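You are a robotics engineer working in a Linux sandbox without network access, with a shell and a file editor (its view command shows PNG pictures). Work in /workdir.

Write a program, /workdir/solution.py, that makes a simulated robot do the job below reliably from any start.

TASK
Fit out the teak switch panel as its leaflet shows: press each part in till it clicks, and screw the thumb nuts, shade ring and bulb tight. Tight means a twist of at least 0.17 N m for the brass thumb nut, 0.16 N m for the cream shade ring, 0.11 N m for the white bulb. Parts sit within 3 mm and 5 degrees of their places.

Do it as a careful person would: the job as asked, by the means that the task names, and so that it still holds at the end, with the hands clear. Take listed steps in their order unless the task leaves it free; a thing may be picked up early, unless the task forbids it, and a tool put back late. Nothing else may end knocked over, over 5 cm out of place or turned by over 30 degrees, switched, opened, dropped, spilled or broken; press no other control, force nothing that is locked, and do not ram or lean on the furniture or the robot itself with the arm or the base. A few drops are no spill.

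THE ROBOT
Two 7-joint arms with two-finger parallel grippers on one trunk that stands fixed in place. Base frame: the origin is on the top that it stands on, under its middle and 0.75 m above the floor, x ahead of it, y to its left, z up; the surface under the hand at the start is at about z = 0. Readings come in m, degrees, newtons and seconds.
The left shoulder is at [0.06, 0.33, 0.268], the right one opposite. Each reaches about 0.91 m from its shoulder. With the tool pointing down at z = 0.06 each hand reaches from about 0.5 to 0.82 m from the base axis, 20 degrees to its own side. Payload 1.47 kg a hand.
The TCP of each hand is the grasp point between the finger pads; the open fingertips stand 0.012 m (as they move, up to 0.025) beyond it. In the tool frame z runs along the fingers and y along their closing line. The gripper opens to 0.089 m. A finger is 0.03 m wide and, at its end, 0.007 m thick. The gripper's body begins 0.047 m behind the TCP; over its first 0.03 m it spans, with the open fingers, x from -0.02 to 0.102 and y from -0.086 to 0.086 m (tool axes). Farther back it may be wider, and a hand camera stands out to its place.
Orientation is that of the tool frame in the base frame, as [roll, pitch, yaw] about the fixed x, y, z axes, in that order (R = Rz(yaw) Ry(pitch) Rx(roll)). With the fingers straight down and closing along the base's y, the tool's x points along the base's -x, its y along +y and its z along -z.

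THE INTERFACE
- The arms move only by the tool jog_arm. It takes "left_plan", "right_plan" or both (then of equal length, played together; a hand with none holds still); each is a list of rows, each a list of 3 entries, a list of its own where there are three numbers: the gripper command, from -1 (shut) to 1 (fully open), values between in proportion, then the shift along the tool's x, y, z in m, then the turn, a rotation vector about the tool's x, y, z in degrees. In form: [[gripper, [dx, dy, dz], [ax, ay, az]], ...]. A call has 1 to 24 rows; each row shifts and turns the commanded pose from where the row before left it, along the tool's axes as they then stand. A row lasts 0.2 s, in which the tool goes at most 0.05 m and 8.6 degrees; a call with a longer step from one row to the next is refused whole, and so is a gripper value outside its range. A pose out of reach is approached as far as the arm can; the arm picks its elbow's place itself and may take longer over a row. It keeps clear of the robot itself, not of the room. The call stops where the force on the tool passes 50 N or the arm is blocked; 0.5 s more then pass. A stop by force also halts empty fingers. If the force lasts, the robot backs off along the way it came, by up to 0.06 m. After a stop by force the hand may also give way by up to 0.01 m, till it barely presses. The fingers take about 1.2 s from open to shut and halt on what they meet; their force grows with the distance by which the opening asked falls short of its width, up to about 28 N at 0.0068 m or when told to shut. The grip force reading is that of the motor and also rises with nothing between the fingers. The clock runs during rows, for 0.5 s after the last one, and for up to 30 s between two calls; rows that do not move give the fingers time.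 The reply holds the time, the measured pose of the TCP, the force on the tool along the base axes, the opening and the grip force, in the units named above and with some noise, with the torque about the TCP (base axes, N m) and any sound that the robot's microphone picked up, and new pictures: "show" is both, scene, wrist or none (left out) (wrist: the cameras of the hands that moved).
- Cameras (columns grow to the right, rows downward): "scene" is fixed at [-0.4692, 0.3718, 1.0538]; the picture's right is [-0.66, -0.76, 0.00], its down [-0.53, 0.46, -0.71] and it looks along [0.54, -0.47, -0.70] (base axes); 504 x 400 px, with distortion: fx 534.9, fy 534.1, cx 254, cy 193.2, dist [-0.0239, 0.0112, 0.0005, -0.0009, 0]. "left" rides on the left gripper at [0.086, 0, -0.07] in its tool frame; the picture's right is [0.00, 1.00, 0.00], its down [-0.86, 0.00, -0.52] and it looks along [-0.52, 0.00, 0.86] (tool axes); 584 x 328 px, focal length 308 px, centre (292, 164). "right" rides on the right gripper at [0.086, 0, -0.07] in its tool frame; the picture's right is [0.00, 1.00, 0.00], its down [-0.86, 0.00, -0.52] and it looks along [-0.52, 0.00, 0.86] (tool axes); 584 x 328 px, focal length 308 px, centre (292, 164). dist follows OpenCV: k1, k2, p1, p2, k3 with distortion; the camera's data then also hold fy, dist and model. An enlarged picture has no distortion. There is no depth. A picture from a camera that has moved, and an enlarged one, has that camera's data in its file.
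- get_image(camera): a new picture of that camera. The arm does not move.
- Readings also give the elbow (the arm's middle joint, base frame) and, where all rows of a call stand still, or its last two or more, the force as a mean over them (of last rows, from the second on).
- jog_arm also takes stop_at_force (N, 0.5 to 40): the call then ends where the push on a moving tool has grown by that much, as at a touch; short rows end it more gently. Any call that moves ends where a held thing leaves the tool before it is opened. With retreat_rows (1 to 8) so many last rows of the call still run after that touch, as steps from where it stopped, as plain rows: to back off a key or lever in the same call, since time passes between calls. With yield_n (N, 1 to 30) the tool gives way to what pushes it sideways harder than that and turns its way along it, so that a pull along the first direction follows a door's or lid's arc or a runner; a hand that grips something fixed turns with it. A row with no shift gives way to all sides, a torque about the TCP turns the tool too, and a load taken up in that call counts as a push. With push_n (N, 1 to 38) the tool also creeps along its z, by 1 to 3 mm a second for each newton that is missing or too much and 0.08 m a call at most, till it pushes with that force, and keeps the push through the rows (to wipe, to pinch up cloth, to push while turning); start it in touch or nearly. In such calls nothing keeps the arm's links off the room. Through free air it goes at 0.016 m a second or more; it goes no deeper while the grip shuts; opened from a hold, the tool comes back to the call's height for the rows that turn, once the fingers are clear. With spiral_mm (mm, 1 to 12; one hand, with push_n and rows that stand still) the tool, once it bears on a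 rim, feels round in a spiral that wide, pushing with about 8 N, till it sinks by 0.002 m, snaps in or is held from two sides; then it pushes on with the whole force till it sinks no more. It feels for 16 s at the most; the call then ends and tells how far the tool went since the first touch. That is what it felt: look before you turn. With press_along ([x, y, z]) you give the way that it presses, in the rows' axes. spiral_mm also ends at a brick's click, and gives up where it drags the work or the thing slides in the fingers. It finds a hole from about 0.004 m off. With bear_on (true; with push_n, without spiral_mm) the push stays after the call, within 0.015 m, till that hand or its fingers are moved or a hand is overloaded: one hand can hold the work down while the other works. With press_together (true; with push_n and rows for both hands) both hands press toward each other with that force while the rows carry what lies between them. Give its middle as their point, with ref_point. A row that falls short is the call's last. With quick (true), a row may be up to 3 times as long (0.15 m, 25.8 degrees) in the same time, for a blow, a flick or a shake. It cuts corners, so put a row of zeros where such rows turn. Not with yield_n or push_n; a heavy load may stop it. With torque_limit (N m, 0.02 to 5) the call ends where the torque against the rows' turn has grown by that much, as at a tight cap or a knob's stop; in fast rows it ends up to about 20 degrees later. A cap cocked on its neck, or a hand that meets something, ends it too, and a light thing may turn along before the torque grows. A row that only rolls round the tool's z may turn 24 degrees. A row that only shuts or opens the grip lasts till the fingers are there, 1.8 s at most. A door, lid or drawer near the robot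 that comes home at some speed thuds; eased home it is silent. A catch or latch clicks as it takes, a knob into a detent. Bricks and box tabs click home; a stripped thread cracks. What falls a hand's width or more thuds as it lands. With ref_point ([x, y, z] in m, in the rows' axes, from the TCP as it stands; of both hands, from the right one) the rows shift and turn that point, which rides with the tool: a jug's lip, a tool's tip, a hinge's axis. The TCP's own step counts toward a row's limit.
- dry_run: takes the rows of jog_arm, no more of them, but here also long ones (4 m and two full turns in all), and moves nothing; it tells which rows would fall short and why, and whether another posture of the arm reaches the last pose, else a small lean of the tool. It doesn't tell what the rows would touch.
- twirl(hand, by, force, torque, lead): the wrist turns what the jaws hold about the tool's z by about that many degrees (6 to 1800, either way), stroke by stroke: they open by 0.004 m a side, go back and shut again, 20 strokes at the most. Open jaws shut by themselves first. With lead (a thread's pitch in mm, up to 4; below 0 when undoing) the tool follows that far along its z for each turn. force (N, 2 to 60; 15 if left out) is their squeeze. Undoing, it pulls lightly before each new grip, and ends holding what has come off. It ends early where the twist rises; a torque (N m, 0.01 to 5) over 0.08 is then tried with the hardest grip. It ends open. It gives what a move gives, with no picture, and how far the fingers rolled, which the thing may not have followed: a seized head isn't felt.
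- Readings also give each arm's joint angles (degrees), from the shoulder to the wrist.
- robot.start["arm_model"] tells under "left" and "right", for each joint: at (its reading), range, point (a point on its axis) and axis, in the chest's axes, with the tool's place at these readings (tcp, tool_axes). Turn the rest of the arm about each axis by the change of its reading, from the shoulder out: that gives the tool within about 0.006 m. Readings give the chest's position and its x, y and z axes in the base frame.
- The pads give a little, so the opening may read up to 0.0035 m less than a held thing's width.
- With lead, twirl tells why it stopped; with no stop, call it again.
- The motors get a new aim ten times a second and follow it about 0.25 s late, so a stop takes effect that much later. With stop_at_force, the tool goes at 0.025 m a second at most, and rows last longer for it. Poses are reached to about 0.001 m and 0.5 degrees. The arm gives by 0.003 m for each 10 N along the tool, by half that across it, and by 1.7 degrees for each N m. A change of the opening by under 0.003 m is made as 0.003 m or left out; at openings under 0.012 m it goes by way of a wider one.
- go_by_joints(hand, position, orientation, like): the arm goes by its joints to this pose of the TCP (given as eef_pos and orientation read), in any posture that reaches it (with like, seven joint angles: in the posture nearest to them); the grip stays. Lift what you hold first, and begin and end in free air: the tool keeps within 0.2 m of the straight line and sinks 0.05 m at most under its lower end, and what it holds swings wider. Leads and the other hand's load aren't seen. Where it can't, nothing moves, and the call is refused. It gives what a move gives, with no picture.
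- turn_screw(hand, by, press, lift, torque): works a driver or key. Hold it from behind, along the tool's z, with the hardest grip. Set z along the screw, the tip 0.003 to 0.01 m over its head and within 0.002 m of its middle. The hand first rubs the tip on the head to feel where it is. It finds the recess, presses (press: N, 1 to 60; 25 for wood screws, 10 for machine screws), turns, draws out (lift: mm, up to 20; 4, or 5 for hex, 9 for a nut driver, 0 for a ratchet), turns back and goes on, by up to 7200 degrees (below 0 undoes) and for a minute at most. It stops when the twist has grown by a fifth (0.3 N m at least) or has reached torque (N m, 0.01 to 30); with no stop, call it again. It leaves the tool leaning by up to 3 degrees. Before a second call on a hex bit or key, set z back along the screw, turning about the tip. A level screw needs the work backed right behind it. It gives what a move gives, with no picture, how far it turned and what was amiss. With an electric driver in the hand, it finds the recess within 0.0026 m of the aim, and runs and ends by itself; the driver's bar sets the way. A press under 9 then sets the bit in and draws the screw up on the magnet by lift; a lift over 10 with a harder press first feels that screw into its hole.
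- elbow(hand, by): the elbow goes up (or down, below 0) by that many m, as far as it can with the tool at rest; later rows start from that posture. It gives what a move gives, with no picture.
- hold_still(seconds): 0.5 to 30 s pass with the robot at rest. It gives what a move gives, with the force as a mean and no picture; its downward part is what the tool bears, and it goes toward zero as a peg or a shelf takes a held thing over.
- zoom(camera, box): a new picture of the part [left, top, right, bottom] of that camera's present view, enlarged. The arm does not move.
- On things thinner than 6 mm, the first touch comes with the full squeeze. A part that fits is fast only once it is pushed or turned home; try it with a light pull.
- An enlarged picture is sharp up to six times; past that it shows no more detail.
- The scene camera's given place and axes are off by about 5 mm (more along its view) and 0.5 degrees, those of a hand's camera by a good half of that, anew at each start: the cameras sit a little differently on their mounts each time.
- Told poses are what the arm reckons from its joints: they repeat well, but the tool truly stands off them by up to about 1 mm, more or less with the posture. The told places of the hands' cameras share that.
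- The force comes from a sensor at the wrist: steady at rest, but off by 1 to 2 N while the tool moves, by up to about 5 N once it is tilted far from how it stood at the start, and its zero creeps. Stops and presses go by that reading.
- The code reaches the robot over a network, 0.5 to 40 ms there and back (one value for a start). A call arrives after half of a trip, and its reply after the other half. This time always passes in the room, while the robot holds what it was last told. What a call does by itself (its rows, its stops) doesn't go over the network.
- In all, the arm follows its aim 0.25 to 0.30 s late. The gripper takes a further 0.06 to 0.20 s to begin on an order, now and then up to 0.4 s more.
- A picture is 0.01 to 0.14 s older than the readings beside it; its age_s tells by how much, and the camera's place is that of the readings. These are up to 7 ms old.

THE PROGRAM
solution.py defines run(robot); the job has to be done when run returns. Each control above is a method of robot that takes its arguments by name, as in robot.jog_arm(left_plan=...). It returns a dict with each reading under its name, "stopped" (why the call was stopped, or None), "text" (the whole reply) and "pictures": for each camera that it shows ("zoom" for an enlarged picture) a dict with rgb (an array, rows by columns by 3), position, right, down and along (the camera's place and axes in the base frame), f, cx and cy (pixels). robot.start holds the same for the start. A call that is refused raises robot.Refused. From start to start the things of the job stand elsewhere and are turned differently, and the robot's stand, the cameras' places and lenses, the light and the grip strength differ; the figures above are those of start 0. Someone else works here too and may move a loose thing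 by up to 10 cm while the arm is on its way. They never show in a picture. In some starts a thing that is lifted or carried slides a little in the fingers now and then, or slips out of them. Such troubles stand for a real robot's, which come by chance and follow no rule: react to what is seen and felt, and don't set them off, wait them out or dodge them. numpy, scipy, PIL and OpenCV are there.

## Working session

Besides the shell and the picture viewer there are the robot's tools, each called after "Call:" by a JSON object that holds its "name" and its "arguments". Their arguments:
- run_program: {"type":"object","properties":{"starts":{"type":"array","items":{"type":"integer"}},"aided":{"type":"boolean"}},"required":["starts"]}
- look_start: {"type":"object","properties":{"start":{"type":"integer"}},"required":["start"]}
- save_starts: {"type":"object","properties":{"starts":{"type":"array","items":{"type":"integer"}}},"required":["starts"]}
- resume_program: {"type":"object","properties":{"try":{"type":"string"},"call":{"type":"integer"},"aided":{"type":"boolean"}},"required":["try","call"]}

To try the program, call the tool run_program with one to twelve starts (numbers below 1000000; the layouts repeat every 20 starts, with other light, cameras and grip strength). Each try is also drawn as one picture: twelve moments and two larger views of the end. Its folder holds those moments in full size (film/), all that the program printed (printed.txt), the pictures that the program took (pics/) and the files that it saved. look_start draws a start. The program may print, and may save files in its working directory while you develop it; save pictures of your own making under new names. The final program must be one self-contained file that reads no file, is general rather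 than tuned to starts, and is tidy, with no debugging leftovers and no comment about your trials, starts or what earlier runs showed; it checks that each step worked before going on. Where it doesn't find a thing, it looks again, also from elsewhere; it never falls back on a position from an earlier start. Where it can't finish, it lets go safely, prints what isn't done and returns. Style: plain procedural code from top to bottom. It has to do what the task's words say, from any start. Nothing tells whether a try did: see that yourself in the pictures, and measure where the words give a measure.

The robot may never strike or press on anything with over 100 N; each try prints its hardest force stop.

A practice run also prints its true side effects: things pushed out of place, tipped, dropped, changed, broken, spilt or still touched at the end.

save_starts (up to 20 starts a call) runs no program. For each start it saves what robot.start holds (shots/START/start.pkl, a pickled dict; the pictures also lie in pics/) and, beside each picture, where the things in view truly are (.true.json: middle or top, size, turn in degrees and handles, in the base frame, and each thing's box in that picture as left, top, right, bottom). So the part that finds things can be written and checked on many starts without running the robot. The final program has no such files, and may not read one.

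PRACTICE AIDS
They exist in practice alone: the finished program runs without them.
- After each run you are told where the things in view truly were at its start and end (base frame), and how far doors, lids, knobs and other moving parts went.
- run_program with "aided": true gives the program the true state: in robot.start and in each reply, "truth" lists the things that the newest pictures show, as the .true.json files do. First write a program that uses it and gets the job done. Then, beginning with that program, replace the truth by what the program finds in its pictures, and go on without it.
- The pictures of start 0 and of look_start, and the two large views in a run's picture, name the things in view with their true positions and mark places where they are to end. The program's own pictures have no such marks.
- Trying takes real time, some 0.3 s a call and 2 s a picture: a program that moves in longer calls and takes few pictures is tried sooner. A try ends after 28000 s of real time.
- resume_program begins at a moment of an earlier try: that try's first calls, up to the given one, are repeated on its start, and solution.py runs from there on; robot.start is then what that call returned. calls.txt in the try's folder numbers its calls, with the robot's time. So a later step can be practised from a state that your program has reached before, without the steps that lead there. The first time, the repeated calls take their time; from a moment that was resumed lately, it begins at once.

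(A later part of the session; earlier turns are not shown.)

```bash
cd /workdir/dev; cat r0.py k1.py p0.py
```

```text
from g0 import *

# ---------------------------------------------------------------- moving the arms

HANDS = ("left", "right")
WIDEST = 0.0887
TRAVEL_HEIGHT = 0.19
state = {"robot": None, "reading": None, "aim": {}, "grip": {}, "shoulder": {}, "mount": {}, "things": []}


def tool_pose(hand):
    reading = state["reading"]
    pose = shift(*reading[hand + "_eef_pos"])
    pose[:3, :3] = Rotation.from_euler("xyz", reading[hand + "_orientation"], degrees=True).as_matrix()
    return pose


def finger_gap(hand):
    return state["reading"][hand + "_finger_gap"]


def tip_reach(gap):
    """How far the fingertips stand beyond the TCP at this opening."""
    return np.sqrt(0.055 ** 2 - (0.0355 - (WIDEST - gap) / 2) ** 2) - 0.030


def raised(pose, height):
    return shift(z=height) @ pose


def call(control, **arguments):
    """Runs a control that gives readings, and keeps them."""
    state["reading"] = getattr(state["robot"], control)(**arguments)
    for hand in HANDS:
        distance, angle = apart(state["aim"][hand], tool_pose(hand))
        if distance > 0.002 or angle > 1.2:
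            state["aim"][hand] = tool_pose(hand)
    trace(control, arguments)  # DEV
    return state["reading"]


def rows_through(start, poses, grip, pace, swing):
    """Rows that take the tool straight from pose to pose, each at most pace (m) and swing (degrees) long."""
    rows = []
    for goal in poses:
        step = pose_step(inverse(start) @ goal)
        count = int(max(1, np.ceil(np.linalg.norm(step[:3]) / pace), np.ceil(np.degrees(np.linalg.norm(step[3:])) / swing)))
        for done in range(count):
            along = Rotation.from_rotvec(-step[3:] * done / count).apply(step[:3]) / count
            rows.append([grip, along.tolist(), (np.degrees(step[3:]) / count).tolist()])
        start = goal
    return rows


def still_rows(hand, count):
    return [[state["grip"][hand], [0.0, 0.0, 0.0], [0.0, 0.0, 0.0]]] * count


def jog(hand, poses, pace=0.045, rest=1, **options):
    """Moves the tool through the poses; tells whether it got to the last one unhindered."""
    rows = rows_through(state["aim"][hand], poses, state["grip"][hand], pace, 8.4) + still_rows(hand, rest)
    state["aim"][hand] = poses[-1]
    for first in range(0, len(rows), 24):
        reply = call("jog_arm", **{hand + "_plan": rows[first:first + 24]}, **options)
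        if reply["stopped"]:
            state["aim"][hand] = tool_pose(hand)
            return False
        state["aim"][hand] = poses[-1]
    distance, angle = apart(poses[-1], tool_pose(hand))
    if distance > 0.003 or angle > 2:
        state["aim"][hand] = tool_pose(hand)
        return False
    return True


def hold(hand, count=2, **options):
    reply = call("jog_arm", **{hand + "_plan": still_rows(hand, count)}, **options)
    if options:
        state["aim"][hand] = tool_pose(hand)
    return reply


def set_fingers(hand, opening):
    state["grip"][hand] = float(np.clip(2 * opening / WIDEST - 1, -1, 1))
    return hold(hand, 1)


def in_reach(hand, poses):
    """Asks the robot whether the tool can go straight through these poses."""
    rows = rows_through(state["aim"][hand], poses, state["grip"][hand], 1.0, 170)
    try:
        answer = state["robot"].dry_run(**{hand + "_plan": rows})["text"]
    except state["robot"].Refused:
        return False
    if "fall short" in answer: print("   dry", answer[:200])  # DEV
    return "fall short" not in answer


def polar(hand, pose):
    """A tool pose as bearing, radius and height from the shoulder's column, roll, and lean."""
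    out = pose[:2, 3] - state["shoulder"][hand][:2]
    bearing = heading(out)
    axes = (turn("z", -bearing) @ pose @ turn("x", 180))[:3, :3]
    lean = np.cross(UP, axes[:, 2])
    lean *= np.arccos(np.clip(axes[2, 2], -1, 1)) / (np.linalg.norm(lean) + 1e-12)
    roll = heading(Rotation.from_rotvec(-lean).apply(axes[:, 0]))
    return np.array([bearing, np.linalg.norm(out), pose[2, 3], roll, lean[0], lean[1]])


def from_polar(hand, values):
    bearing, radius, height, roll, lean_x, lean_y = values
    column = shift(*state["shoulder"][hand][:2], height) @ turn("z", bearing)
    return column @ step_pose([radius, 0, 0, lean_x, lean_y, 0]) @ turn("z", roll) @ turn("x", 180)


def route(hand, start, goal, height=TRAVEL_HEIGHT, radii=(0.24, 0.42)):
    """Poses from start to goal: straight up, round the shoulder's column, and straight down."""
    first, last = polar(hand, start), polar(hand, goal)
    first[2], last[2] = max(first[2], height), max(last[2], height)
    stops = [first]
    steps = int(max(abs(last[0] - first[0]) / 30, abs(last[3] - first[3]) / 100))
    for share in np.arange(1, steps + 1) / (steps + 1):
        stops.append(first + share * (last - first))
        stops[-1][1] = np.clip(stops[-1][1], *radii)
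    poses = [from_polar(hand, values) for values in stops + [last]]
    return poses[int(start[2, 3] >= height):len(poses) - int(goal[2, 3] >= height)] + [goal]
from r0 import *

# ---------------------------------------------------------------- the arm's postures

JOINT_RANGE = np.array([[-172, 172], [-115, 116], [-172, 172], [5, 180.7], [-172, 172], [-5, 175], [-170, 170]])
UPPER_ARM = np.array([0.0525, 0.0, 0.293])
FOREARM = np.array([-0.0775, 0.0, 0.3425])
WRIST = np.array([-0.076, 0.0, 0.247])
JOINT_SENSE = {"left": np.array([-1, 1, -1, 1, -1, 1, -1]), "right": np.ones(7)}


def turns(axis, degrees):
    return Rotation.from_euler(axis, np.reshape(degrees, (-1, 1)), degrees=True).as_matrix()


def easiest_posture(hand, tool):
    """The elbow-up joint angles for a tool pose, their strain, and where elbow and wrist lie; None out of reach."""
    shoulder = state["shoulder"][hand]
    roll = np.arange(-168.0, 169, 3)
    wrist_axes = tool[:3, :3] @ turns("z", -roll - 180)
    line = tool[:3, 3] - wrist_axes @ WRIST - shoulder
    span = np.linalg.norm(line, axis=1)
    line /= span[:, None]
    upper, fore = np.linalg.norm(UPPER_ARM), np.linalg.norm(FOREARM)
    crook = np.arctan2(UPPER_ARM[0], UPPER_ARM[2]) - np.arctan2(FOREARM[0], FOREARM[2])
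    bend = np.arccos(np.clip((span ** 2 - upper ** 2 - fore ** 2) / (2 * upper * fore), -1, 1)) + crook
    inner = UPPER_ARM + turns("y", np.degrees(bend)) @ FOREARM
    lean = np.arctan2(inner[:, 0], inner[:, 2])
    along = np.sum(wrist_axes[:, :, 1] * line, 1)
    side = wrist_axes[:, :, 1] - along[:, None] * line
    size = np.linalg.norm(side, axis=1) + 1e-9
    side /= size[:, None]
    cosine = -along / size / np.tan(bend - lean)
    best = None
    for way in (1, -1):
        sine = way * np.sqrt(np.clip(1 - cosine ** 2, 0, 1))
        normal = side * np.clip(cosine, -1, 1)[:, None] + np.cross(line, side) * sine[:, None]
        arm = np.stack([normal, np.cross(line, normal), line], 2) @ turns("y", -np.degrees(lean))
        rest = (arm @ turns("y", np.degrees(bend))).transpose(0, 2, 1) @ wrist_axes
        flip = np.where(arm[:, 2, 0] < 0, 1, -1)
        joints = np.degrees([np.arctan2(flip * arm[:, 1, 2], flip * arm[:, 0, 2]),
                             flip * np.arccos(np.clip(arm[:, 2, 2], -1, 1)),
                             np.arctan2(flip * arm[:, 2, 1], -flip * arm[:, 2, 0]), bend,
                             np.arctan2(-rest[:, 0, 1], rest[:, 1, 1]), np.arctan2(-rest[:, 2, 0], rest[:, 2, 2]),
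                             np.radians(roll)]).T
        room = np.minimum(joints - JOINT_RANGE[:, 0], JOINT_RANGE[:, 1] - joints)
        strain = (joints[:, 2] / 50) ** 2 + (joints[:, 4] / 100) ** 2 + np.sum(np.exp(-room / [9, 9, 9, 4, 9, 9, 20]), 1)
        strain += np.exp((span - upper - fore) / 0.015) * 2
        strain[(room.min(1) < 0) | (np.abs(cosine) > 1) | (span > upper + fore - 0.002)] = np.inf
        k = strain.argmin()
        if np.isfinite(strain[k]) and (best is None or strain[k] < best["strain"]):
            best = {"joints": joints[k] * JOINT_SENSE[hand], "strain": strain[k],
                    "elbow": shoulder + arm[k] @ UPPER_ARM, "wrist": shoulder + line[k] * span[k]}
    return best
from k1 import *

# ---------------------------------------------------------------- the parts (mm, z up from the foot)


def side_marks(width, places, breadth, low, high):
    """Outlines of the brass contacts on both long sides of a leg."""
    outlines = []
    for y in places:
        outline = np.array([[width / 2, y + dy * breadth / 2, z]
                            for dy, z in ((-1, low), (1, low), (1, high), (-1, high))]) * MM
        outlines += [outline, outline * [-1, -1, 1]]
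    return outlines


def dome(radius, middle, height, angles):
    return [(radius * np.cos(a), middle + height * np.sin(a)) for a in np.radians(angles)]


def pins(radius, length):
    return [turned([(radius - 0.6, 0), (radius, 1), (radius, length)], x) for x in (-9.5, 9.5)]


def module_shape(top):
    return make_shape([block(20.2, 38.2, 0, 18, 1.5, (2, 0)), block(24, 46, 18, 30.2, 1.7, (1, 1)), top],
                      side_marks(20.2, (-10.1, 10.1), 5.4, 7.5, 12.3))


BOARD_TOP = 32.5
SLOTS = [-117 + 29 * number for number in range(7)]
STUDS = (-143, 83)
NEAR_ROW, FAR_ROW = -45, 38
BOARD = make_shape(
    [block(330, 160, 0, BOARD_TOP, 4), turned([(27, BOARD_TOP), (27, 40.2), (23.5, 43.7)], 112, FAR_ROW),
     turned([(18, 43.7), (18, 66), (17, 67)], 112, FAR_ROW)]
    + [turned([(radius, low), (radius, high)], x, NEAR_ROW)
       for x in STUDS for radius, low, high in ((8, BOARD_TOP, 44.7), (2.8, 44.7, 68))],
    [oblong(21, 39, BOARD_TOP, x=x, y=NEAR_ROW) for x in SLOTS] + [oblong(39, 39, BOARD_TOP, x=134, y=NEAR_ROW)]
    + [oblong(47, 39, BOARD_TOP, x=x, y=FAR_ROW) for x in (-38, 26)]
    + [oblong(23, 45, BOARD_TOP, x=x, y=FAR_ROW) for x in (-135, -95)] + [circle(14.3, 67, 112, FAR_ROW)])
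RACK = make_shape([block(170, 56, 0, 22, 3)],
                  [circle(13.7, 22, 58)] + [circle(3, 22, x + side) for x in (2, -60) for side in (-9.5, 9.5)])

# A grip is (bearing, width, middle and half breadth of the gripped faces, their lower and upper end, cost).
# "turns" is how many turns about z look alike (0: round), "entry" how far above its seat a part first touches.
SWITCH = {"shape": module_shape(block(13, 23.6, 30.2, 44, 2, (0, 1), 1.2)), "turns": 2, "entry": 17.5,
          "grips": [(0, 46, 0, 11, 18, 30, 0), (90, 24, 0, 22, 18, 30, 0),
                    (90, 12.6, 0, 10, 31, 44, 0.8), (0, 23, 0, 5, 31, 44, 1.5)]}
SOCKET = {"shape": make_shape([block(45.5, 37.6, 0, 17.7, 1.5, (1.5, 0)), block(52, 46, 17.7, 30, 3)],
                              [circle(2.75, 30, x) for x in (-9.5, 9.5)] + [circle(2.4, 30.2, 0, y) for y in (-17, 17)]),
          "turns": 2, "entry": 17.5, "grips": [(0, 46, 0, 23, 18, 30, 0), (90, 52, 0, 20, 18, 30, 0)]}
KINDS = {
    "red module": dict(SWITCH),
    "white module": dict(SWITCH),
    "brown module": dict(SWITCH),
    "bell module": {"shape": module_shape(turned([(6.3, 30.2), (6, 43), (5.2, 44)])), "turns": 2, "entry": 17.5,
                    "grips": SWITCH["grips"][:2] + [(90, 12.3, 0, 2, 31, 44, 2), (0, 12.3, 0, 2, 31, 44, 2)]},
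    "cover strip": {"shape": make_shape([block(250, 54, 0, 10, 4.4)],
                                        [oblong(16, 28, 10, x=29 * number) for number in range(-3, 4)]
                                        + [circle(3.1, 10, x) for x in (-113, 113)]),
                    "turns": 2, "entry": 23,
                    "grips": [(0, 54, x, 20, 0, 10, abs(x) / 40) for x in (0, -25, 25, -50, 50)]},
    "thumb nut": {"shape": make_shape([turned([(7.9, 0), (7.9, 6.4)]), turned([(11.85, 6.4), (11.85, 18)])],
                                      [circle(3.15, 18)]),
                  "turns": 0, "entry": 13, "grips": [(0, 23.7, 0, 2, 6.5, 18, 0)]},
    "fuse carrier": {"shape": make_shape([block(22.3, 44.3, 0, 18, 1.5, (1.5, 0)), block(28, 52, 18, 29.5, 3.2, (1.2, 1.8)),
                                          block(15.8, 41.2, 29.5, 44.2, 4, (0, 1.5), 1)],
                                         side_marks(22.3, (-14, 14), 7, 4.5, 14)
                                         + [circle(4.6, 44.4, 0, y) for y in (-11, 11)]),
                     "turns": 2, "entry": 17.5,
                     "grips": [(0, 52, 0, 11, 18, 29, 0), (90, 28, 0, 23, 18, 29, 0),
                               (90, 15.5, 0, 17, 30, 44, 0.6), (0, 41, 0, 5, 30, 44, 1)]},
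    "white socket": dict(SOCKET),
    "brown socket": dict(SOCKET),
    "shade ring": {"shape": make_shape([turned([(26.75, 0), (26.75, 16)])], [circle(18.9, 16), circle(18.9, 0)[::-1]]),
                   "turns": 0, "entry": 23, "grips": [(0, 53.5, 0, 2, 1, 16, 0)]},
    "regulator": {"shape": make_shape([block(37.5, 37.5, 0, 18, 1.5, (1.5, 0)), block(46, 46, 18, 30, 3.4, (1, 1)),
                                       turned([(3, 30), (3, 41), (2, 42)])]),
                  "turns": 4, "entry": 17.5, "grips": [(0, 46, 0, 20, 18, 30, 0), (90, 46, 0, 20, 18, 30, 0)]},
    "bulb": {"shape": make_shape([turned([(11.1, 0), (12.6, 2), (12.6, 21.5)]),
                                  turned([(13.5, 21.5), (15.8, 32.8), (18.8, 41.8)]),
                                  turned([(18.8, 41.8)] + dome(22.9, 54.8, 23.2, [-18, 0, 20, 40, 60, 80]))]),
             "turns": 0, "entry": 21, "grips": [(0, 45.8, 0, 3, 46, 62, 0)]},
    "knob": {"shape": make_shape([turned([(13.7, 0), (13.7, 20)])], [circle(9, 20)]),
             "turns": 0, "entry": 11, "grips": [(0, 27.4, 0, 2, 2, 20, 0)]},
    "charger": {"shape": make_shape(pins(1.9, 16.5) + [block(36, 22, 16.5, 60, 4, (1.5, 1.5))]), "turns": 2, "entry": 16,
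                "grips": [(90, 36, 0, 9, 19, 58, 0), (0, 22, 0, 15, 19, 58, 0)]},
    "night light": {"shape": make_shape(pins(2.3, 15.6) + [block(36, 26, 15.6, 35.4, 5.6, (1.5, 2)),
                                                           turned([(12.2, 35.4)] + dome(12.4, 50, 12, [0, 25, 50, 75]))]),
                    "turns": 2, "entry": 16, "grips": [(90, 36, 0, 9, 17, 34, 0), (0, 26, 0, 14, 17, 34, 0)]},
}

# The leaflet, step by step: part, and where its foot sits on the board (x, y, z in mm).
ROW = ["red", "white", "white", "brown", "white", "brown", "bell"]
STEPS = ([(colour + " module", (x, NEAR_ROW, 15)) for colour, x in zip(ROW, SLOTS)]
         + [("cover strip", (-30, NEAR_ROW, 45))] + [("thumb nut", (x, NEAR_ROW, 55)) for x in STUDS]
         + [("fuse carrier", (x, FAR_ROW, 15)) for x in (-135, -95)]
         + [("white socket", (-38, FAR_ROW, 15)), ("brown socket", (26, FAR_ROW, 15)),
            ("shade ring", (112, FAR_ROW, 44)), ("regulator", (134, NEAR_ROW, 15)),
            ("bulb", (112, FAR_ROW, 46)), ("knob", (134, NEAR_ROW, 46)),
            ("charger", (-38, FAR_ROW, 29)), ("night light", (26, FAR_ROW, 29))])
```

```bash
cd /workdir/dev; cat c0.py x3.py x4.py w1.py e12.py mk.sh
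```

```text
from p0 import *

# ---------------------------------------------------------------- keeping clear


def box_points(low, high, spacing):
    """Points (m) over the surface of a box that is given in mm."""
    axes = [np.linspace(a, b, int(np.ceil(abs(b - a) / spacing)) + 1) for a, b in zip(low, high)]
    grid = np.stack(np.meshgrid(*axes), -1).reshape(-1, 3)
    return grid[np.any((grid == low) | (grid == high), 1)] * MM


def gripper_boxes(opening, width):
    """Boxes (mm, tool frame) of one finger and its links, at this opening round a thing of this width."""
    inner, tip = opening / MM / 2, tip_reach(width) / MM
    return [((-16, inner, tip - 10), (16, inner + 7, tip)), ((-16, inner, tip - 43), (16, inner + 13, tip - 10)),
            ((-17, inner, tip - 62), (17, inner + 20, tip - 43)), ((-19, 20, -80), (19, min(inner + 51, 87), tip - 62))]


GRIPPER_BULK = np.vstack([box_points((-27, -53, -80), (27, 53, -45), 14), box_points((-55, -45, -130), (40, 45, -80), 16),
                          box_points((68, -16, -105), (111, 16, -68), 11), box_points((-40, -40, -250), (40, 40, -130), 20)])
COLUMN = make_shape([turned([(63, 0), (63, 10)]), turned([(50, 10), (50, 150), (70, 200), (70, 330)])])
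MAST = make_shape([turned([(48, 0), (48, 70)]), turned([(22, 70), (22, 900)])])


def gripper_points(opening, width):
    """Points over the fingers, and over the rest of the gripper."""
    boxes = gripper_boxes(opening, width)
    fingers = np.vstack([box_points(low, high, 4.5) for low, high in boxes[:2]])
    links = np.vstack([box_points(low, high, 10) for low, high in boxes[2:]])
    return np.vstack([fingers, fingers * [1, -1, 1]]), np.vstack([links, links * [1, -1, 1], GRIPPER_BULK])


def clearance(points, obstacles, enough):
    """The least distance from the points to the obstacles, up to enough; below 0 inside one."""
    least = enough
    for shape, pose in obstacles:
        local = carried(inverse(pose), points)
        local = local[np.all((local > shape["low"] - least) & (local < shape["high"] + least), 1)]
        for body in shape["bodies"] if len(local) else []:
            least = min(least, (local @ body["planes"][:, :3].T + body["planes"][:, 3]).max(1).min())
    return least


def surroundings(*without):
    """Shapes and poses of all that is known to stand on the table."""
    fixed = [(MAST, np.eye(4))] + [(COLUMN, shift(*state["shoulder"][hand][:2])) for hand in HANDS]
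    return fixed + [(thing["shape"], thing["pose"]) for thing in state["things"]
                    if not any(thing is other for other in without)]


def crowding(hand, tool, points, obstacles):
    """The cost of standing at this pose: 0 with room all round, infinite where something would be hit."""
    posture = easiest_posture(hand, tool)
    if posture is None:
        return np.inf
    fingers, bulk = carried(tool, points[0]), carried(tool, points[1])
    arm = posture["wrist"] + np.linspace(0, 1, 5)[:, None] * (posture["elbow"] - posture["wrist"])
    near = clearance(fingers, obstacles, 0.008)
    far = min(clearance(bulk, obstacles, 0.04), bulk[:, 2].min(), arm[:, 2].min() - 0.06,
              clearance(arm, obstacles[3:], 0.1) - 0.06)
    shaft = carried(tool, [[0, 0, -0.12], [0, 0, -0.18], [0, 0, -0.25]])
    other = state["shoulder"][HANDS[hand == "left"]]
    far = min(far, np.linalg.norm((shaft - other) * [1, 1, 0.5], axis=1).min() - 0.178)
    if near < 0.0008 or fingers[:, 2].min() < 0.001 or far < 0.004:
        return np.inf
    return 4 * np.exp(-near / 0.0015) + 3 * np.exp(-far / 0.012)


# ---------------------------------------------------------------- choosing a grasp


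def finger_place(grip, bearing, lean, poses):
    """The tool's pose in a part's frame that lays the pads best on a grip's faces, clear of the table at all poses."""
    _, width, middle, half, low, high, _ = grip
    middle *= np.cos(np.radians(bearing - grip[0]))
    frame = turn("z", bearing)
    across = np.array([np.cos(np.radians(lean)), -np.sin(np.radians(lean))])
    ahead = np.array([across[1], -across[0]])
    face = np.stack(np.meshgrid(np.linspace(-half, half, 9) + middle, np.linspace(low, high, 9)), -1).reshape(-1, 2)
    centre = face.mean(0)
    tips = centre + np.stack(np.meshgrid(np.arange(-20, 20.1, 1), np.arange(-20, 20.1, 0.5)), -1).reshape(-1, 2)
    for side in (-16, 16):
        if abs(lean) <= 60:
            tips = tips[(tips + side * across)[:, 1] >= low + 2]
        for pose in poses:
            up = (pose @ frame)[2]
            tips = tips[(tips + side * across) @ up[[0, 2]] + up[3] / MM - abs(up[1]) * (width / 2 + 12) >= 2.5]
    offsets = face[None] - tips[:, None]
    covered = (np.abs(offsets @ across) < 15) & (offsets @ ahead < -1) & (offsets @ ahead > -34)
    if not covered.any():
        return None, np.inf
    share = covered.mean(1)
    aside = np.abs(covered @ face[:, 0] / np.maximum(covered.sum(1), 1) - middle)
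    cost = (0.12 / (share + 0.01) + aside / 15 + np.linalg.norm(tips - 13 * ahead - centre, axis=1) / 40)
    u, z = tips[cost.argmin()] * MM
    return frame @ shift(u, 0, z) @ turn("y", lean) @ turn("x", 180) @ shift(z=-tip_reach(width * MM)), cost.min()


def slant(tool):
    return np.degrees(np.arccos(np.clip(-tool[2, 2], -1, 1)))


def grasps(thing, leans, landing):
    """Ways to hold a thing as it lies, so that it can also be set down as landing shows."""
    kind = KINDS[thing["kind"]]
    found = []
    for grip in kind["grips"]:
        for bearing in grip[0] + np.arange(0, 360, 180 if kind["turns"] else 15):
            for lean in leans:
                axes = turn("z", bearing) @ turn("y", lean) @ turn("x", 180)
                if max(slant(thing["pose"] @ axes), slant(landing @ axes)) > 56 or abs((thing["pose"] @ axes)[2, 1]) > 0.35:
                    continue
                hold_pose, cost = finger_place(grip, bearing, lean, [thing["pose"], landing])
                if hold_pose is not None:
                    found.append({"hold": hold_pose, "width": grip[1] * MM, "askew": 0,
                                  "cost": cost + grip[6] + (slant(landing @ axes) / 30) ** 2 + (slant(thing["pose"] @ axes) / 60) ** 2})
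    return found


def strain_at(hand, tool):
    posture = easiest_posture(hand, tool)
    return np.inf if posture is None else posture["strain"]


def askew_pose(pose, degrees):
    """A pose turned about the upright through its own place."""
    return shift(*pose[:3, 3]) @ turn("z", degrees) @ shift(*-pose[:3, 3]) @ pose


def ranked_plans(thing, choices, goals, busy):
    """Yields hand, grasp and goal for moving a thing, best first; goals(grasp) lists (pose, cost) pairs."""
    queue = []
    for grasp in choices:
        for hand in HANDS:
            pick = askew_pose(thing["pose"], grasp["askew"]) @ grasp["hold"]
            cost = grasp["cost"] + 0.6 * strain_at(hand, pick) + 0.4 * (hand != busy)
            for goal, more in goals(hand, grasp) if np.isfinite(cost) else []:
                total = cost + more + strain_at(hand, goal @ grasp["hold"])
                if np.isfinite(total):
                    heapq.heappush(queue, (total, len(queue), dict(grasp, hand=hand, pick=pick, goal=goal)))
    around, later = surroundings(), surroundings(thing)
    count = len(queue)
    while queue:
        cost, _, plan = heapq.heappop(queue)
        if "opening" in plan:
            yield dict(plan, cost=cost)
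            continue
        hand, width = plan["hand"], plan["width"]
        span = width + 0.028 * abs(np.sin(np.radians(plan["askew"])))
        more, plan["opening"] = min((crowding(hand, plan["pick"], gripper_points(span + spare, width), around), span + spare)
                                    for spare in (0.016, 0.011, 0.007))
        if np.isfinite(more):
            more += crowding(hand, plan["goal"] @ plan["hold"], gripper_points(width + 0.008, width), later)
        if np.isfinite(more):
            count += 1
            heapq.heappush(queue, (cost + more, count, plan))
from c0 import *
np.set_printoptions(precision=4,suppress=True,linewidth=160)
import pickle
def trace(control,a):
    r=state['reading']
    h=a.get('hand') or ('left' if 'left_plan' in a else 'right')
    extra=[l[:330] for l in r['text'].split('\n') if not l.startswith(('left_','right_','chest','clock','stops so')) and 'joints allow' not in l and 'force on the tool changed' not in l]
    f=lambda v,n=1:' '.join(f'{x:.{n}f}' for x in v)
    opt={k:(v if not isinstance(v,list) else np.round(v,2).tolist()) for k,v in a.items() if k not in('hand','left_plan','right_plan','position','orientation','like')}
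    print(f"  t{r['clock']:.0f}",control[:3],h[0],f(np.array(r[h+'_eef_pos'])*1000),'|',f(r[h+'_orientation']),'F',f(r[h+'_wrist_force']),'T',f(r[h+'_wrist_torque'],2),'g',r[h+'_finger_gap'],r[h+'_grasp_force'],'q',f(r[h+'_joint angles'],0),opt or '','STOP' if r['stopped'] else '',extra or '')
def down(x,y,z,cam,tilt=0): return shift(x,y,z)@turn('z',cam)@turn('y',tilt)@turn('x',180)
SHOTS=[]
def shot(h,tag,box=None):
    robot=state['robot']
    a=robot.get_image(camera=h) if box is None else robot.zoom(camera=h,box=[float(v) for v in box])
    p=dict(a['pictures'][h if box is None else 'zoom'])
    p.update(tag=tag,hand=h,truth=a.get('truth'),reading={k:v for k,v in state['reading'].items() if k not in('pictures','text','truth','arm_model')})
    SHOTS.append(p); return p
def dump(): pickle.dump(SHOTS,open('shots.pkl','wb'))
def begin(robot):
    state.update(robot=robot,reading=robot.start)
    for h in HANDS:
        state['aim'][h]=tool_pose(h);state['grip'][h]=float(np.clip(finger_gap(h)/WIDEST*2-1,-1,1)) if robot.start[h+'_grasp_force']<10 else -1.0
        state['shoulder'][h]=np.array([0.06,0.33 if h=='left' else -0.33,0.268])
def truth(name,r=None):
    return [(t['name'][:9],t['centre'],t['yaw'],t['tilt']) for t in (r or state['reading'])['truth'] if name in t['name']]
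def travel(h,goal):
    p=route(h,state['aim'][h],goal)
    assert in_reach(h,p),'no route'
    assert jog(h,p),'stopped'
def park(h):
    g=down(0.16,0.68,0.28,90) if h=='left' else down(0.16,-0.68,0.28,-90)
    if apart(g,tool_pose(h))[0]>0.01: travel(h,g)
def use(h): park('left' if h=='right' else 'right')
def grasp(az,ztip,w,tilt=0):
    "tool in the part frame; lowest finger corner at ztip"
    a=np.radians(tilt); s=np.sign(tilt)
    return turn('z',az)@shift(-s*0.016*np.cos(a)*min(abs(tilt)/45,1),0,ztip+0.016*abs(np.sin(a)))@turn('y',tilt)@turn('x',180)@shift(z=-tip_reach(w))
def pick(h,P,G,w,spare=0.012,name=None,mid=(0,0,0)):
    use(h)
    state['grip'][h]=float(2*(w+spare)/WIDEST-1)
    for k in range(3):
        T=P@G
        travel(h,T@shift(z=-0.11))
        c=carried(P,mid)
        L=[np.array(t['centre'])-c for t in shot(h,'look')['truth'] if name in t['name']]
        d=min(L,key=lambda d:np.hypot(*d[:2])) if L else np.zeros(3)
        if np.hypot(*d[:2])<0.002: break
        print('MOVED',d); P=shift(d[0],d[1],0)@P
    assert jog(h,[T@shift(z=-0.03)],rest=0)
    assert jog(h,[T],stop_at_force=5),'touched'
    set_fingers(h,0)
    assert abs(finger_gap(h)-w)<0.005,'empty'
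def hover(h,Q,G,above,look=None):
    travel(h,raised(Q@G,above+0.03)); assert jog(h,[raised(Q@G,above)],pace=0.015)
    print('seat z',(Q@G)[2,3])
    if look: shot(h,look)
def along(h): return (-tool_pose(h)[2,:3]).tolist()
def press(h,Q,G,rim=0.012,f=20):
    jog(h,[raised(Q@G,-0.002)],pace=0.004,rest=0,stop_at_force=6)
    if tool_pose(h)[2,3]>(Q@G)[2,3]+rim: hold(h,10,push_n=f,spiral_mm=5,press_along=along(h))
    else: hold(h,6,push_n=f,press_along=along(h))
def release(h,w,look=None,up=0.07):
    set_fingers(h,w+0.01); jog(h,[raised(tool_pose(h),up)])
    if look: return shot(h,look)
def at(x,y,yaw): return shift(x,y,0)@turn('z',yaw)
B=at(0.275,-0.35,-90)
def seat(x,y,z,yaw=0): return B@shift(x*MM,y*MM,z*MM)@turn('z',yaw)
NAME={'red module':'red ind','white module':'white sw','brown module':'brown sw','bell module':'bell','cover strip':'strip','thumb nut':'brass thumb','fuse carrier':'fuse','white socket':'white so','brown socket':'brown so','shade ring':'shade','regulator':'regulator mod','bulb':'bulb','knob':'knob','charger':'charger','night light':'night'}
BUSY=['right']
def choose(th,seat,screw):
    for n,pl in enumerate(seat_plans(th,seat,BUSY[0],screw)):
        h=pl['hand']; use(h); BUSY[0]=h
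        a=pl['pick']; b=pl['goal']@pl['hold']
        if in_reach(h,route(h,state['aim'][h],a@shift(z=-0.11))+[a]+route(h,a,b)):
            print('PLAN',n,h,round(pl['cost'],1),pl['width'],pl['opening'],'slant',round(slant(a)),round(slant(b))); return pl
        assert n<30
def fetch(th,seat,screw=False):
    for k in range(3):
        pl=choose(th,seat,screw); h=pl['hand']; T=pl['pick']
        state['grip'][h]=float(2*pl['opening']/WIDEST-1)
        travel(h,T@shift(z=-0.11))
        c=carried(th['pose'],th['shape']['middle'])
        L=[np.array(t['centre'])-c for t in shot(h,'look '+th['kind'])['truth'] if NAME[th['kind']] in t['name']]
        d=min(L,key=lambda d:np.hypot(*d[:2])) if L else np.zeros(3)
        if np.hypot(*d[:2])<0.002: break
        print('MOVED',d); th['pose']=shift(d[0],d[1],0)@th['pose']
    assert jog(h,[T@shift(z=-0.03)],rest=0)
    assert jog(h,[T],stop_at_force=5),'touched'
    set_fingers(h,0)
    assert abs(finger_gap(h)-pl['width'])<0.005,'empty'
    pl['hold']=inverse(th['pose'])@tool_pose(h) if 0 else pl['hold']
    return pl
def setup(robot,first):
    begin(robot)
    W=state['things']=world0()
    for th,(k,p) in zip(W[:first],STEPS): th['pose']=B@shift(*np.array(p)*MM)
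    return W
def foot(pl): return (tool_pose(pl['hand'])@inverse(pl['hold']))[2,3]/MM
def do_press(th,p,f=20,up=0.07):
    seat=B@shift(*np.array(p)*MM); e=KINDS[th['kind']]['entry']*MM
    pl=fetch(th,seat); h=pl['hand']
    hover(h,pl['goal'],pl['hold'],e+0.006,'over '+th['kind'])
    press(h,pl['goal'],pl['hold'],rim=e-0.004,f=f); print('FOOT',foot(pl))
    s=release(h,pl['width'],'after '+th['kind'],up); print(truth(NAME[th['kind']],s),truth('board',s)); th['pose']=seat
def top_press(h,seat,top,cam,tilt=0,f=30):
    use(h); state['grip'][h]=-1.0
    T=down(seat[0,3],seat[1,3],seat[2,3]+top*MM,cam,tilt)@shift(z=-tip_reach(0))
    travel(h,raised(T,0.02))
    jog(h,[raised(T,-0.002)],pace=0.004,rest=0,stop_at_force=5)
    hold(h,8,push_n=f,press_along=along(h)); print('above seat',(tool_pose(h)[2,3]-T[2,3])/MM)
    jog(h,[raised(tool_pose(h),0.03)])
def press(h,Q,G,rim=0.012,f=28):
    jog(h,[raised(Q@G,-0.002)],pace=0.004,rest=0,stop_at_force=6)
    hold(h,6,push_n=min(f,12),press_along=along(h))
    if tool_pose(h)[2,3]>(Q@G)[2,3]+rim: hold(h,10,push_n=f,spiral_mm=3,press_along=along(h))
    elif f>12: hold(h,6,push_n=f,press_along=along(h))
def do_screw(th,p,lead,torque,n=8,by=1800,force=15,after=None):
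    seat=B@shift(*np.array(p)*MM); e=KINDS[th['kind']]['entry']*MM
    pl=fetch(th,seat,True); h=pl['hand']
    hover(h,pl['goal'],pl['hold'],e+0.006,'over '+th['kind'])
    jog(h,[pl['goal']@pl['hold']],pace=0.004,rest=0,stop_at_force=4); print('FOOT',foot(pl))
    hold(h,6,push_n=6); print('FOOT',foot(pl)); shot(h,'on')
    for k in range(n):
        r=call('twirl',hand=h,by=by,force=force,torque=torque,lead=lead); print('FOOT',foot(pl),truth(NAME[th['kind']],shot(h,'twirled')))
        state['grip'][h]=2*finger_gap(h)/WIDEST-1; state['aim'][h]=tool_pose(h)
        if r['stopped']: break
    if after: after(h)
    jog(h,[raised(tool_pose(h),0.07)]); s=shot(h,'after');print(truth(NAME[th['kind']],s),truth('board',s)); th['pose']=seat

def curve(h,n,step):
    set_fingers(h,0); y0=heading(tool_pose(h)[:3,0]); out=[]
    for k in range(n):
        r=state['reading']=state['robot'].jog_arm(**{h+'_plan':[[-1,[0,0,0],[0,0,step]]]+still_rows(h,2)})
        out.append(f"{(y0-heading(tool_pose(h)[:3,0])+180)%360-180:.0f}:{r[h+'_wrist_torque'][2]:.2f}"+('!'+r['text'].split('heard')[1][:20] if 'heard' in r['text'] else ''))
        if 'heard' in r['text']: break
    print('CURVE',' '.join(out)); state['aim'][h]=tool_pose(h)
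    set_fingers(h,finger_gap(h)+0.012)
from c0 import *
def at(x,y,yaw): return shift(x,y,0)@turn('z',yaw)
def world0():
    T=[('red module',at(.264,.019,26)),('white module',at(.382,-.08,74)),('white module',at(.119,-.204,97)),('brown module',at(.34,-.154,-92)),('white module',at(.153,-.106,3)),('brown module',at(.271,-.145,-11)),('bell module',at(.356,.083,132)),
    ('cover strip',at(.428,-.274,-98)),('thumb nut',at(.178,.121,0)),('thumb nut',at(.172,-.035,0)),('fuse carrier',at(.541,-.037,-150)),('fuse carrier',at(.44,.096,-32)),('white socket',at(.049,-.712,125)),('brown socket',at(.227,-.652,60)),
    ('shade ring',at(.472,-.744,0)),('regulator',at(.084,-.451,65)),('bulb',at(.272,-.756,0)),('knob',at(.151,-.634,0)),('charger',shift(.316,-.573,.011)@turn('z',119)@turn('x',-90)@shift(0,0,-.03)),('night light',at(.423,-.494,33))]
    L=[dict(kind=k,shape=KINDS[k]['shape'],pose=p) for k,p in T]
    leaf=make_shape([np.array([[x,y,z] for y in(-.21,.21) for x,z in((0,0),(.15,.25),(.2,0))])])
    return L+[dict(kind='board',shape=BOARD,pose=at(.275,-.35,-90)),dict(kind='rack',shape=RACK,pose=at(.417,-.651,-90)),dict(kind='leaflet',shape=leaf,pose=at(.48,-.33,0))]
LEANS=[0,-12,12,-22,22,-32,32,-40,40,-45,45,-50,50]
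def seat_plans(thing,seat,busy,screw):
    n=KINDS[thing['kind']]['turns']
    def goals(hand,grasp):
        return [(seat@turn('z',a),0) for a in np.arange(0,360,360/n if n else 30)]
    return ranked_plans(thing,grasps(thing,[0] if screw else LEANS,seat),goals,busy)
import traceback
def run(robot):
    global B
    B=at(0.2744,-0.3481,-90.2)
    W=setup(robot,9); h='right'
    jog(h,[raised(tool_pose(h),0.07)])
    for n in (10,12,13,14,15,16,17,18,19):
        print('=====',n,STEPS[n])
        try:
            if n==14: do_screw(W[n],STEPS[n][1],2.0,0.22,by=360,after=lambda h:curve(h,8,2.5))
            elif n==16: do_screw(W[n],STEPS[n][1],3.0,0.15,by=360,force=12,after=lambda h:curve(h,5,2))
            else: do_press(W[n],STEPS[n][1])
        except AssertionError:
            traceback.print_exc(limit=-1); set_fingers(h,finger_gap(h)+0.01); jog(h,[raised(tool_pose(h),0.1)])
    travel(h,down(0.33,-0.35,0.25,0)); shot(h,'end'); dump()
#!/bin/bash
cd /workdir/dev
cat g0.py r0.py k1.py p0.py c0.py x3.py $@ | grep -v '^from [a-z][0-9] import' > ../solution.py
```

```bash
cd /workdir; awk '/===== 17/,/===== 18/' runs/017_start0/printed.txt | cut -c1-330; cat dev/sheet.py; python3 -c "
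import pickle
s=pickle.load(open('runs/017_start0/shots.pkl','rb'))
for i,x in enumerate(s): print(i, x.get('name') if isinstance(x,dict) else x[0])
"
```

```text
===== 17 ('knob', (134, -45, 46))
PLAN 0 right 1.5 0.0274 0.0434 slant 12 12
  t750 jog r 160.8 -653.6 139.8 | 179.7 12.4 -60.9 F 0.4 -0.5 0.2 T 0.05 0.05 -0.01 g 0.0432 0.1 q -52 -9 -18 140 -6 61 -6   
Traceback (most recent call last):
  File "solution.py", line 707, in travel
    assert jog(h,p),'stopped'
           ~~~^^^^^
AssertionError: stopped
  t751 jog r 160.9 -653.5 139.8 | 179.7 12.4 -60.9 F 0.5 -0.5 0.2 T 0.04 0.07 0.00 g 0.0533 0.0 q -52 -9 -18 140 -6 61 -6   
  t752 jog r 160.7 -653.6 239.6 | 179.7 12.3 -60.9 F 0.3 -0.7 -0.1 T 0.08 0.05 -0.01 g 0.0533 0.0 q -52 -16 -17 129 -7 79 -5   
===== 18 ('charger', (-38, 38, 29))
import sys,pickle,numpy as np,cv2
def sheet(ims,cols,out,scale=1):
    h=max(i.shape[0] for i in ims);w=max(i.shape[1] for i in ims)
    rows=(len(ims)+cols-1)//cols
    S=np.zeros((rows*h,cols*w,3),np.uint8)
    for k,i in enumerate(ims): S[k//cols*h:k//cols*h+i.shape[0],k%cols*w:k%cols*w+i.shape[1]]=i
    if scale!=1: S=cv2.resize(S,None,fx=scale,fy=scale,interpolation=cv2.INTER_AREA if scale<1 else cv2.INTER_CUBIC)
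    cv2.imwrite(out,S[:,:,::-1])
if __name__=='__main__':
    P=pickle.load(open(sys.argv[1]+'/shots.pkl','rb'))
    sel=eval(sys.argv[2]) if len(sys.argv)>2 else range(len(P))
    ims=[]
    for k in sel:
        i=np.ascontiguousarray(P[k]['rgb']).copy(); cv2.putText(i,f"{k} {P[k]['tag']}",(4,14),0,0.5,(0,255,255),1); ims.append(i)
    sheet(ims,int(sys.argv[3]) if len(sys.argv)>3 else 3,'/workdir/tmp/sheet.png',float(sys.argv[4]) if len(sys.argv)>4 else 1)
    print(len(P))
0 None
1 None
2 None
3 None
4 None
5 None
6 None
7 None
8 None
9 None
10 None
11 None
12 None
13 None
14 None
15 None
16 None
17 None
18 None
19 None
20 None
21 None
22 None
23 None
24 None
25 None
26 None
27 None
28 None
29 None
30 None
31 None
```

```bash
cd /workdir; python3 -c "
import pickle
s=pickle.load(open('runs/017_start0/shots.pkl','rb'))
for i,x in enumerate(s): print(i, x['tag'],end='; ')
"; grep -B6 -A2 '===== 17' runs/017_start0/printed.txt | cut -c1-250; python3 dev/sheet.py runs/017_start0 '[1,4,7,10,14,17,20,24,26,27,30,31]' 3 1
```

```text
0 look fuse carrier; 1 over fuse carrier; 2 after fuse carrier; 3 look white socket; 4 over white socket; 5 after white socket; 6 look brown socket; 7 over brown socket; 8 after brown socket; 9 look shade ring; 10 look shade ring; 11 over shade ring; 12 on; 13 twirled; 14 twirled; 15 after; 16 look regulator; 17 over regulator; 18 after regulator; 19 look bulb; 20 over bulb; 21 on; 22 twirled; 23 twirled; 24 after; 25 look charger; 26 over charger; 27 after charger; 28 look night light; 29 over night light; 30 after night light; 31 end; FOOT 46.62538335474917 []
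  t719 jog r 312.4 -460.3 117.9 | 179.9 -0.2 -144.2 F 0.3 -0.8 -0.3 T 0.10 0.04 -0.01 g 0.0432 27.4 q -50 -30 25 162 16 47 104   
CURVE 2:0.17 4:0.17 5:0.40 7:0.33 9:0.24
  t726 jog r 312.4 -460.3 117.9 | -179.9 -0.1 -154.6 F 0.4 -0.6 -0.4 T 0.07 0.06 -0.01 g 0.054 0.0 q -52 -30 27 162 18 47 114   
  t727 jog r 312.3 -460.0 187.8 | 180.0 -0.1 -155.1 F 0.3 -0.3 -0.5 T 0.03 0.04 -0.01 g 0.054 0.1 q -52 -39 23 155 16 62 114   
[] [('teak boar', [0.274, -0.349, 0.034], -90.0, 0)]
===== 17 ('knob', (134, -45, 46))
PLAN 0 right 1.5 0.0274 0.0434 slant 12 12
  t750 jog r 160.8 -653.6 139.8 | 179.7 12.4 -60.9 F 0.4 -0.5 0.2 T 0.05 0.05 -0.01 g 0.0432 0.1 q -52 -9 -18 140 -6 61 -6   
32
```

View /workdir/tmp/sheet.png

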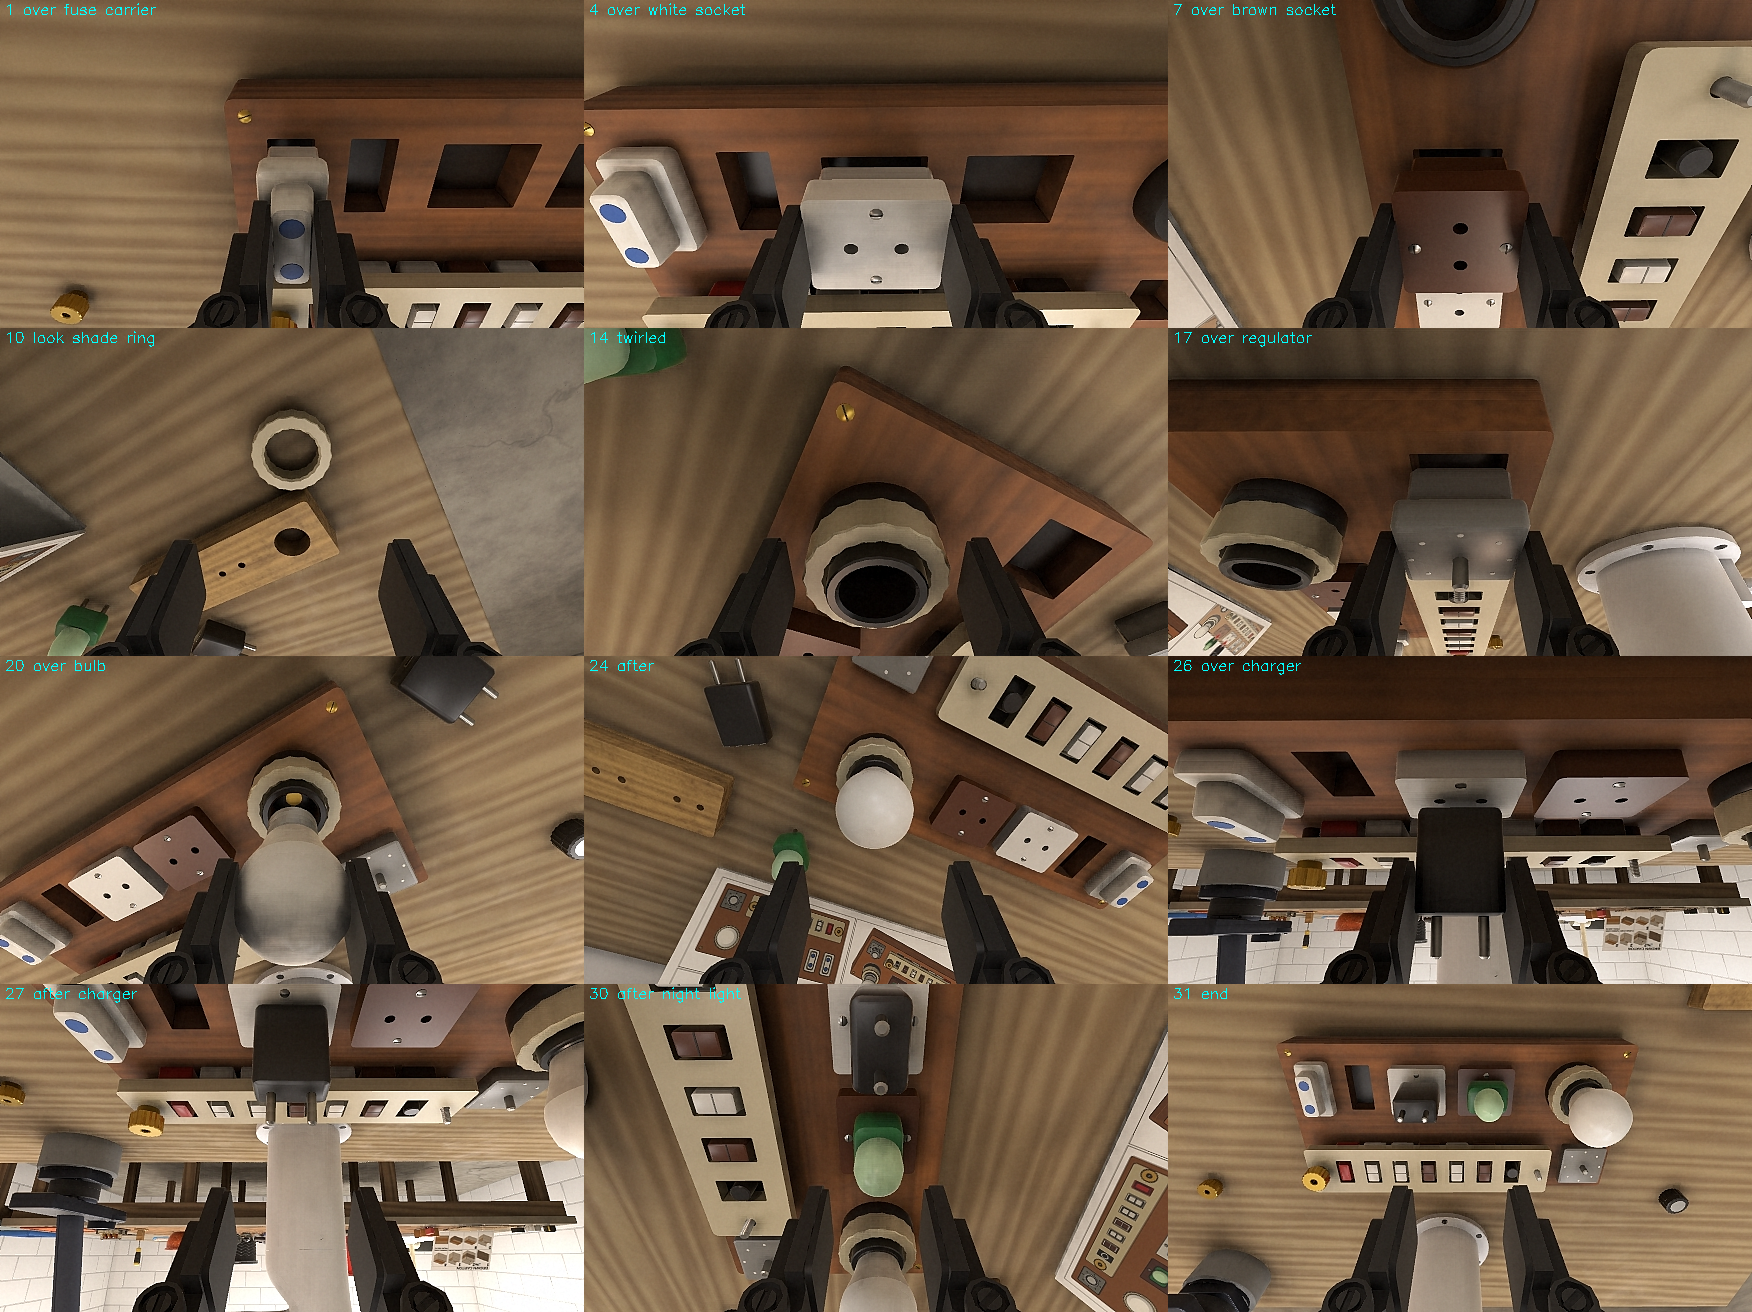

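```bash
cd /workdir; ls tmp | head -80; ls runs; python3 -c "
import json
t=json.load(open('shots/0/pics/000_scene.true.json'))
for x in (t if isinstance(t,list) else t.get('things',t)): print(x)
" | cut -c1-260
```

```text
PB.pkl
a.png
b.png
c.png
fix0.pkl
leaf0.png
leaf1.png
leaf2.png
left0.png
left1.png
o1.txt
o2.txt
right0.png
right1.png
scenes0.png
scenes1.png
sheet.png
sheet_red.png
sheet_reg.png
truth.py
002_start1
003_start0
004_start0
005_start0
006_start0
007_start0
008_start0
009_start0
010_start0
011_start0
012_start0
013_start0
014_start0
015_start0
016_start0
017_start0
{'name': 'teak board', 'centre': [0.275, -0.35, 0.034], 'size': [0.33, 0.16, 0.068], 'yaw': -90.0, 'tilt': 0, 'foot_top_z': [0.0, 0.068], 'box': [214, 163, 325, 250]}
{'name': 'cream cover strip', 'centre': [0.428, -0.274, 0.005], 'size': [0.25, 0.054, 0.01], 'yaw': -98.0, 'tilt': 0, 'foot_top_z': [0.0, 0.01], 'box': [179, 163, 264, 209]}
{'name': 'red indicator module', 'centre': [0.264, 0.019, 0.022], 'size': [0.024, 0.046, 0.044], 'yaw': 26.0, 'tilt': 0, 'foot_top_z': [0.0, 0.044], 'box': [160, 261, 178, 283]}
{'name': 'white switch module', 'centre': [0.382, -0.08, 0.022], 'size': [0.024, 0.046, 0.044], 'yaw': 74.0, 'tilt': 0, 'foot_top_z': [0.0, 0.044], 'box': [168, 214, 182, 235]}
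{'name': 'white switch module', 'centre': [0.119, -0.204, 0.022], 'size': [0.024, 0.046, 0.044], 'yaw': 97.0, 'tilt': 0, 'foot_top_z': [0.0, 0.044], 'box': [279, 256, 289, 270]}
{'name': 'brown switch module', 'centre': [0.34, -0.154, 0.022], 'size': [0.024, 0.046, 0.044], 'yaw': -92.0, 'tilt': 0, 'foot_top_z': [0.0, 0.044], 'box': [199, 210, 216, 230]}
{'name': 'white switch module', 'centre': [0.153, -0.106, 0.022], 'size': [0.024, 0.046, 0.044], 'yaw': 3.0, 'tilt': 0, 'foot_top_z': [0.0, 0.044], 'box': [229, 262, 249, 283]}
{'name': 'brown switch module', 'centre': [0.271, -0.145, 0.022], 'size': [0.024, 0.046, 0.044], 'yaw': -11.0, 'tilt': 0, 'foot_top_z': [0.0, 0.044], 'box': [211, 227, 231, 246]}
{'name': 'black bell push module', 'centre': [0.356, 0.083, 0.022], 'size': [0.024, 0.046, 0.044], 'yaw': 132.0, 'tilt': 0, 'foot_top_z': [0.0, 0.044], 'box': [115, 254, 136, 271]}
{'name': 'brass thumb nut', 'centre': [0.178, 0.121, 0.009], 'size': [0.024, 0.024, 0.018], 'yaw': -68.0, 'tilt': 0, 'foot_top_z': [0.0, 0.018], 'box': [147, 315, 158, 327]}
{'name': 'brass thumb nut', 'centre': [0.172, -0.035, 0.009], 'size': [0.024, 0.024, 0.018], 'yaw': 59.0, 'tilt': 0, 'foot_top_z': [0.0, 0.018], 'box': [206, 280, 216, 291]}
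{'name': 'porcelain fuse carrier', 'centre': [0.541, -0.037, 0.022], 'size': [0.028, 0.052, 0.044], 'yaw': -150.0, 'tilt': 0, 'foot_top_z': [0.0, 0.045], 'box': [119, 188, 137, 210]}
{'name': 'porcelain fuse carrier', 'centre': [0.44, 0.096, 0.022], 'size': [0.028, 0.052, 0.044], 'yaw': -32.0, 'tilt': 0, 'foot_top_z': [0.0, 0.045], 'box': [92, 235, 114, 254]}
{'name': 'white socket module', 'centre': [0.049, -0.712, 0.015], 'size': [0.052, 0.046, 0.03], 'yaw': 125.0, 'tilt': 0, 'foot_top_z': [0.0, 0.03], 'box': [420, 171, 438, 192]}
{'name': 'brown socket module', 'centre': [0.227, -0.652, 0.015], 'size': [0.052, 0.046, 0.03], 'yaw': 60.0, 'tilt': 0, 'foot_top_z': [0.0, 0.03], 'box': [361, 151, 378, 168]}
{'name': 'black charger', 'centre': [0.316, -0.573, 0.011], 'size': [0.036, 0.022, 0.06], 'yaw': 119.0, 'tilt': 90, 'foot_top_z': [0.0, 0.022]}
```

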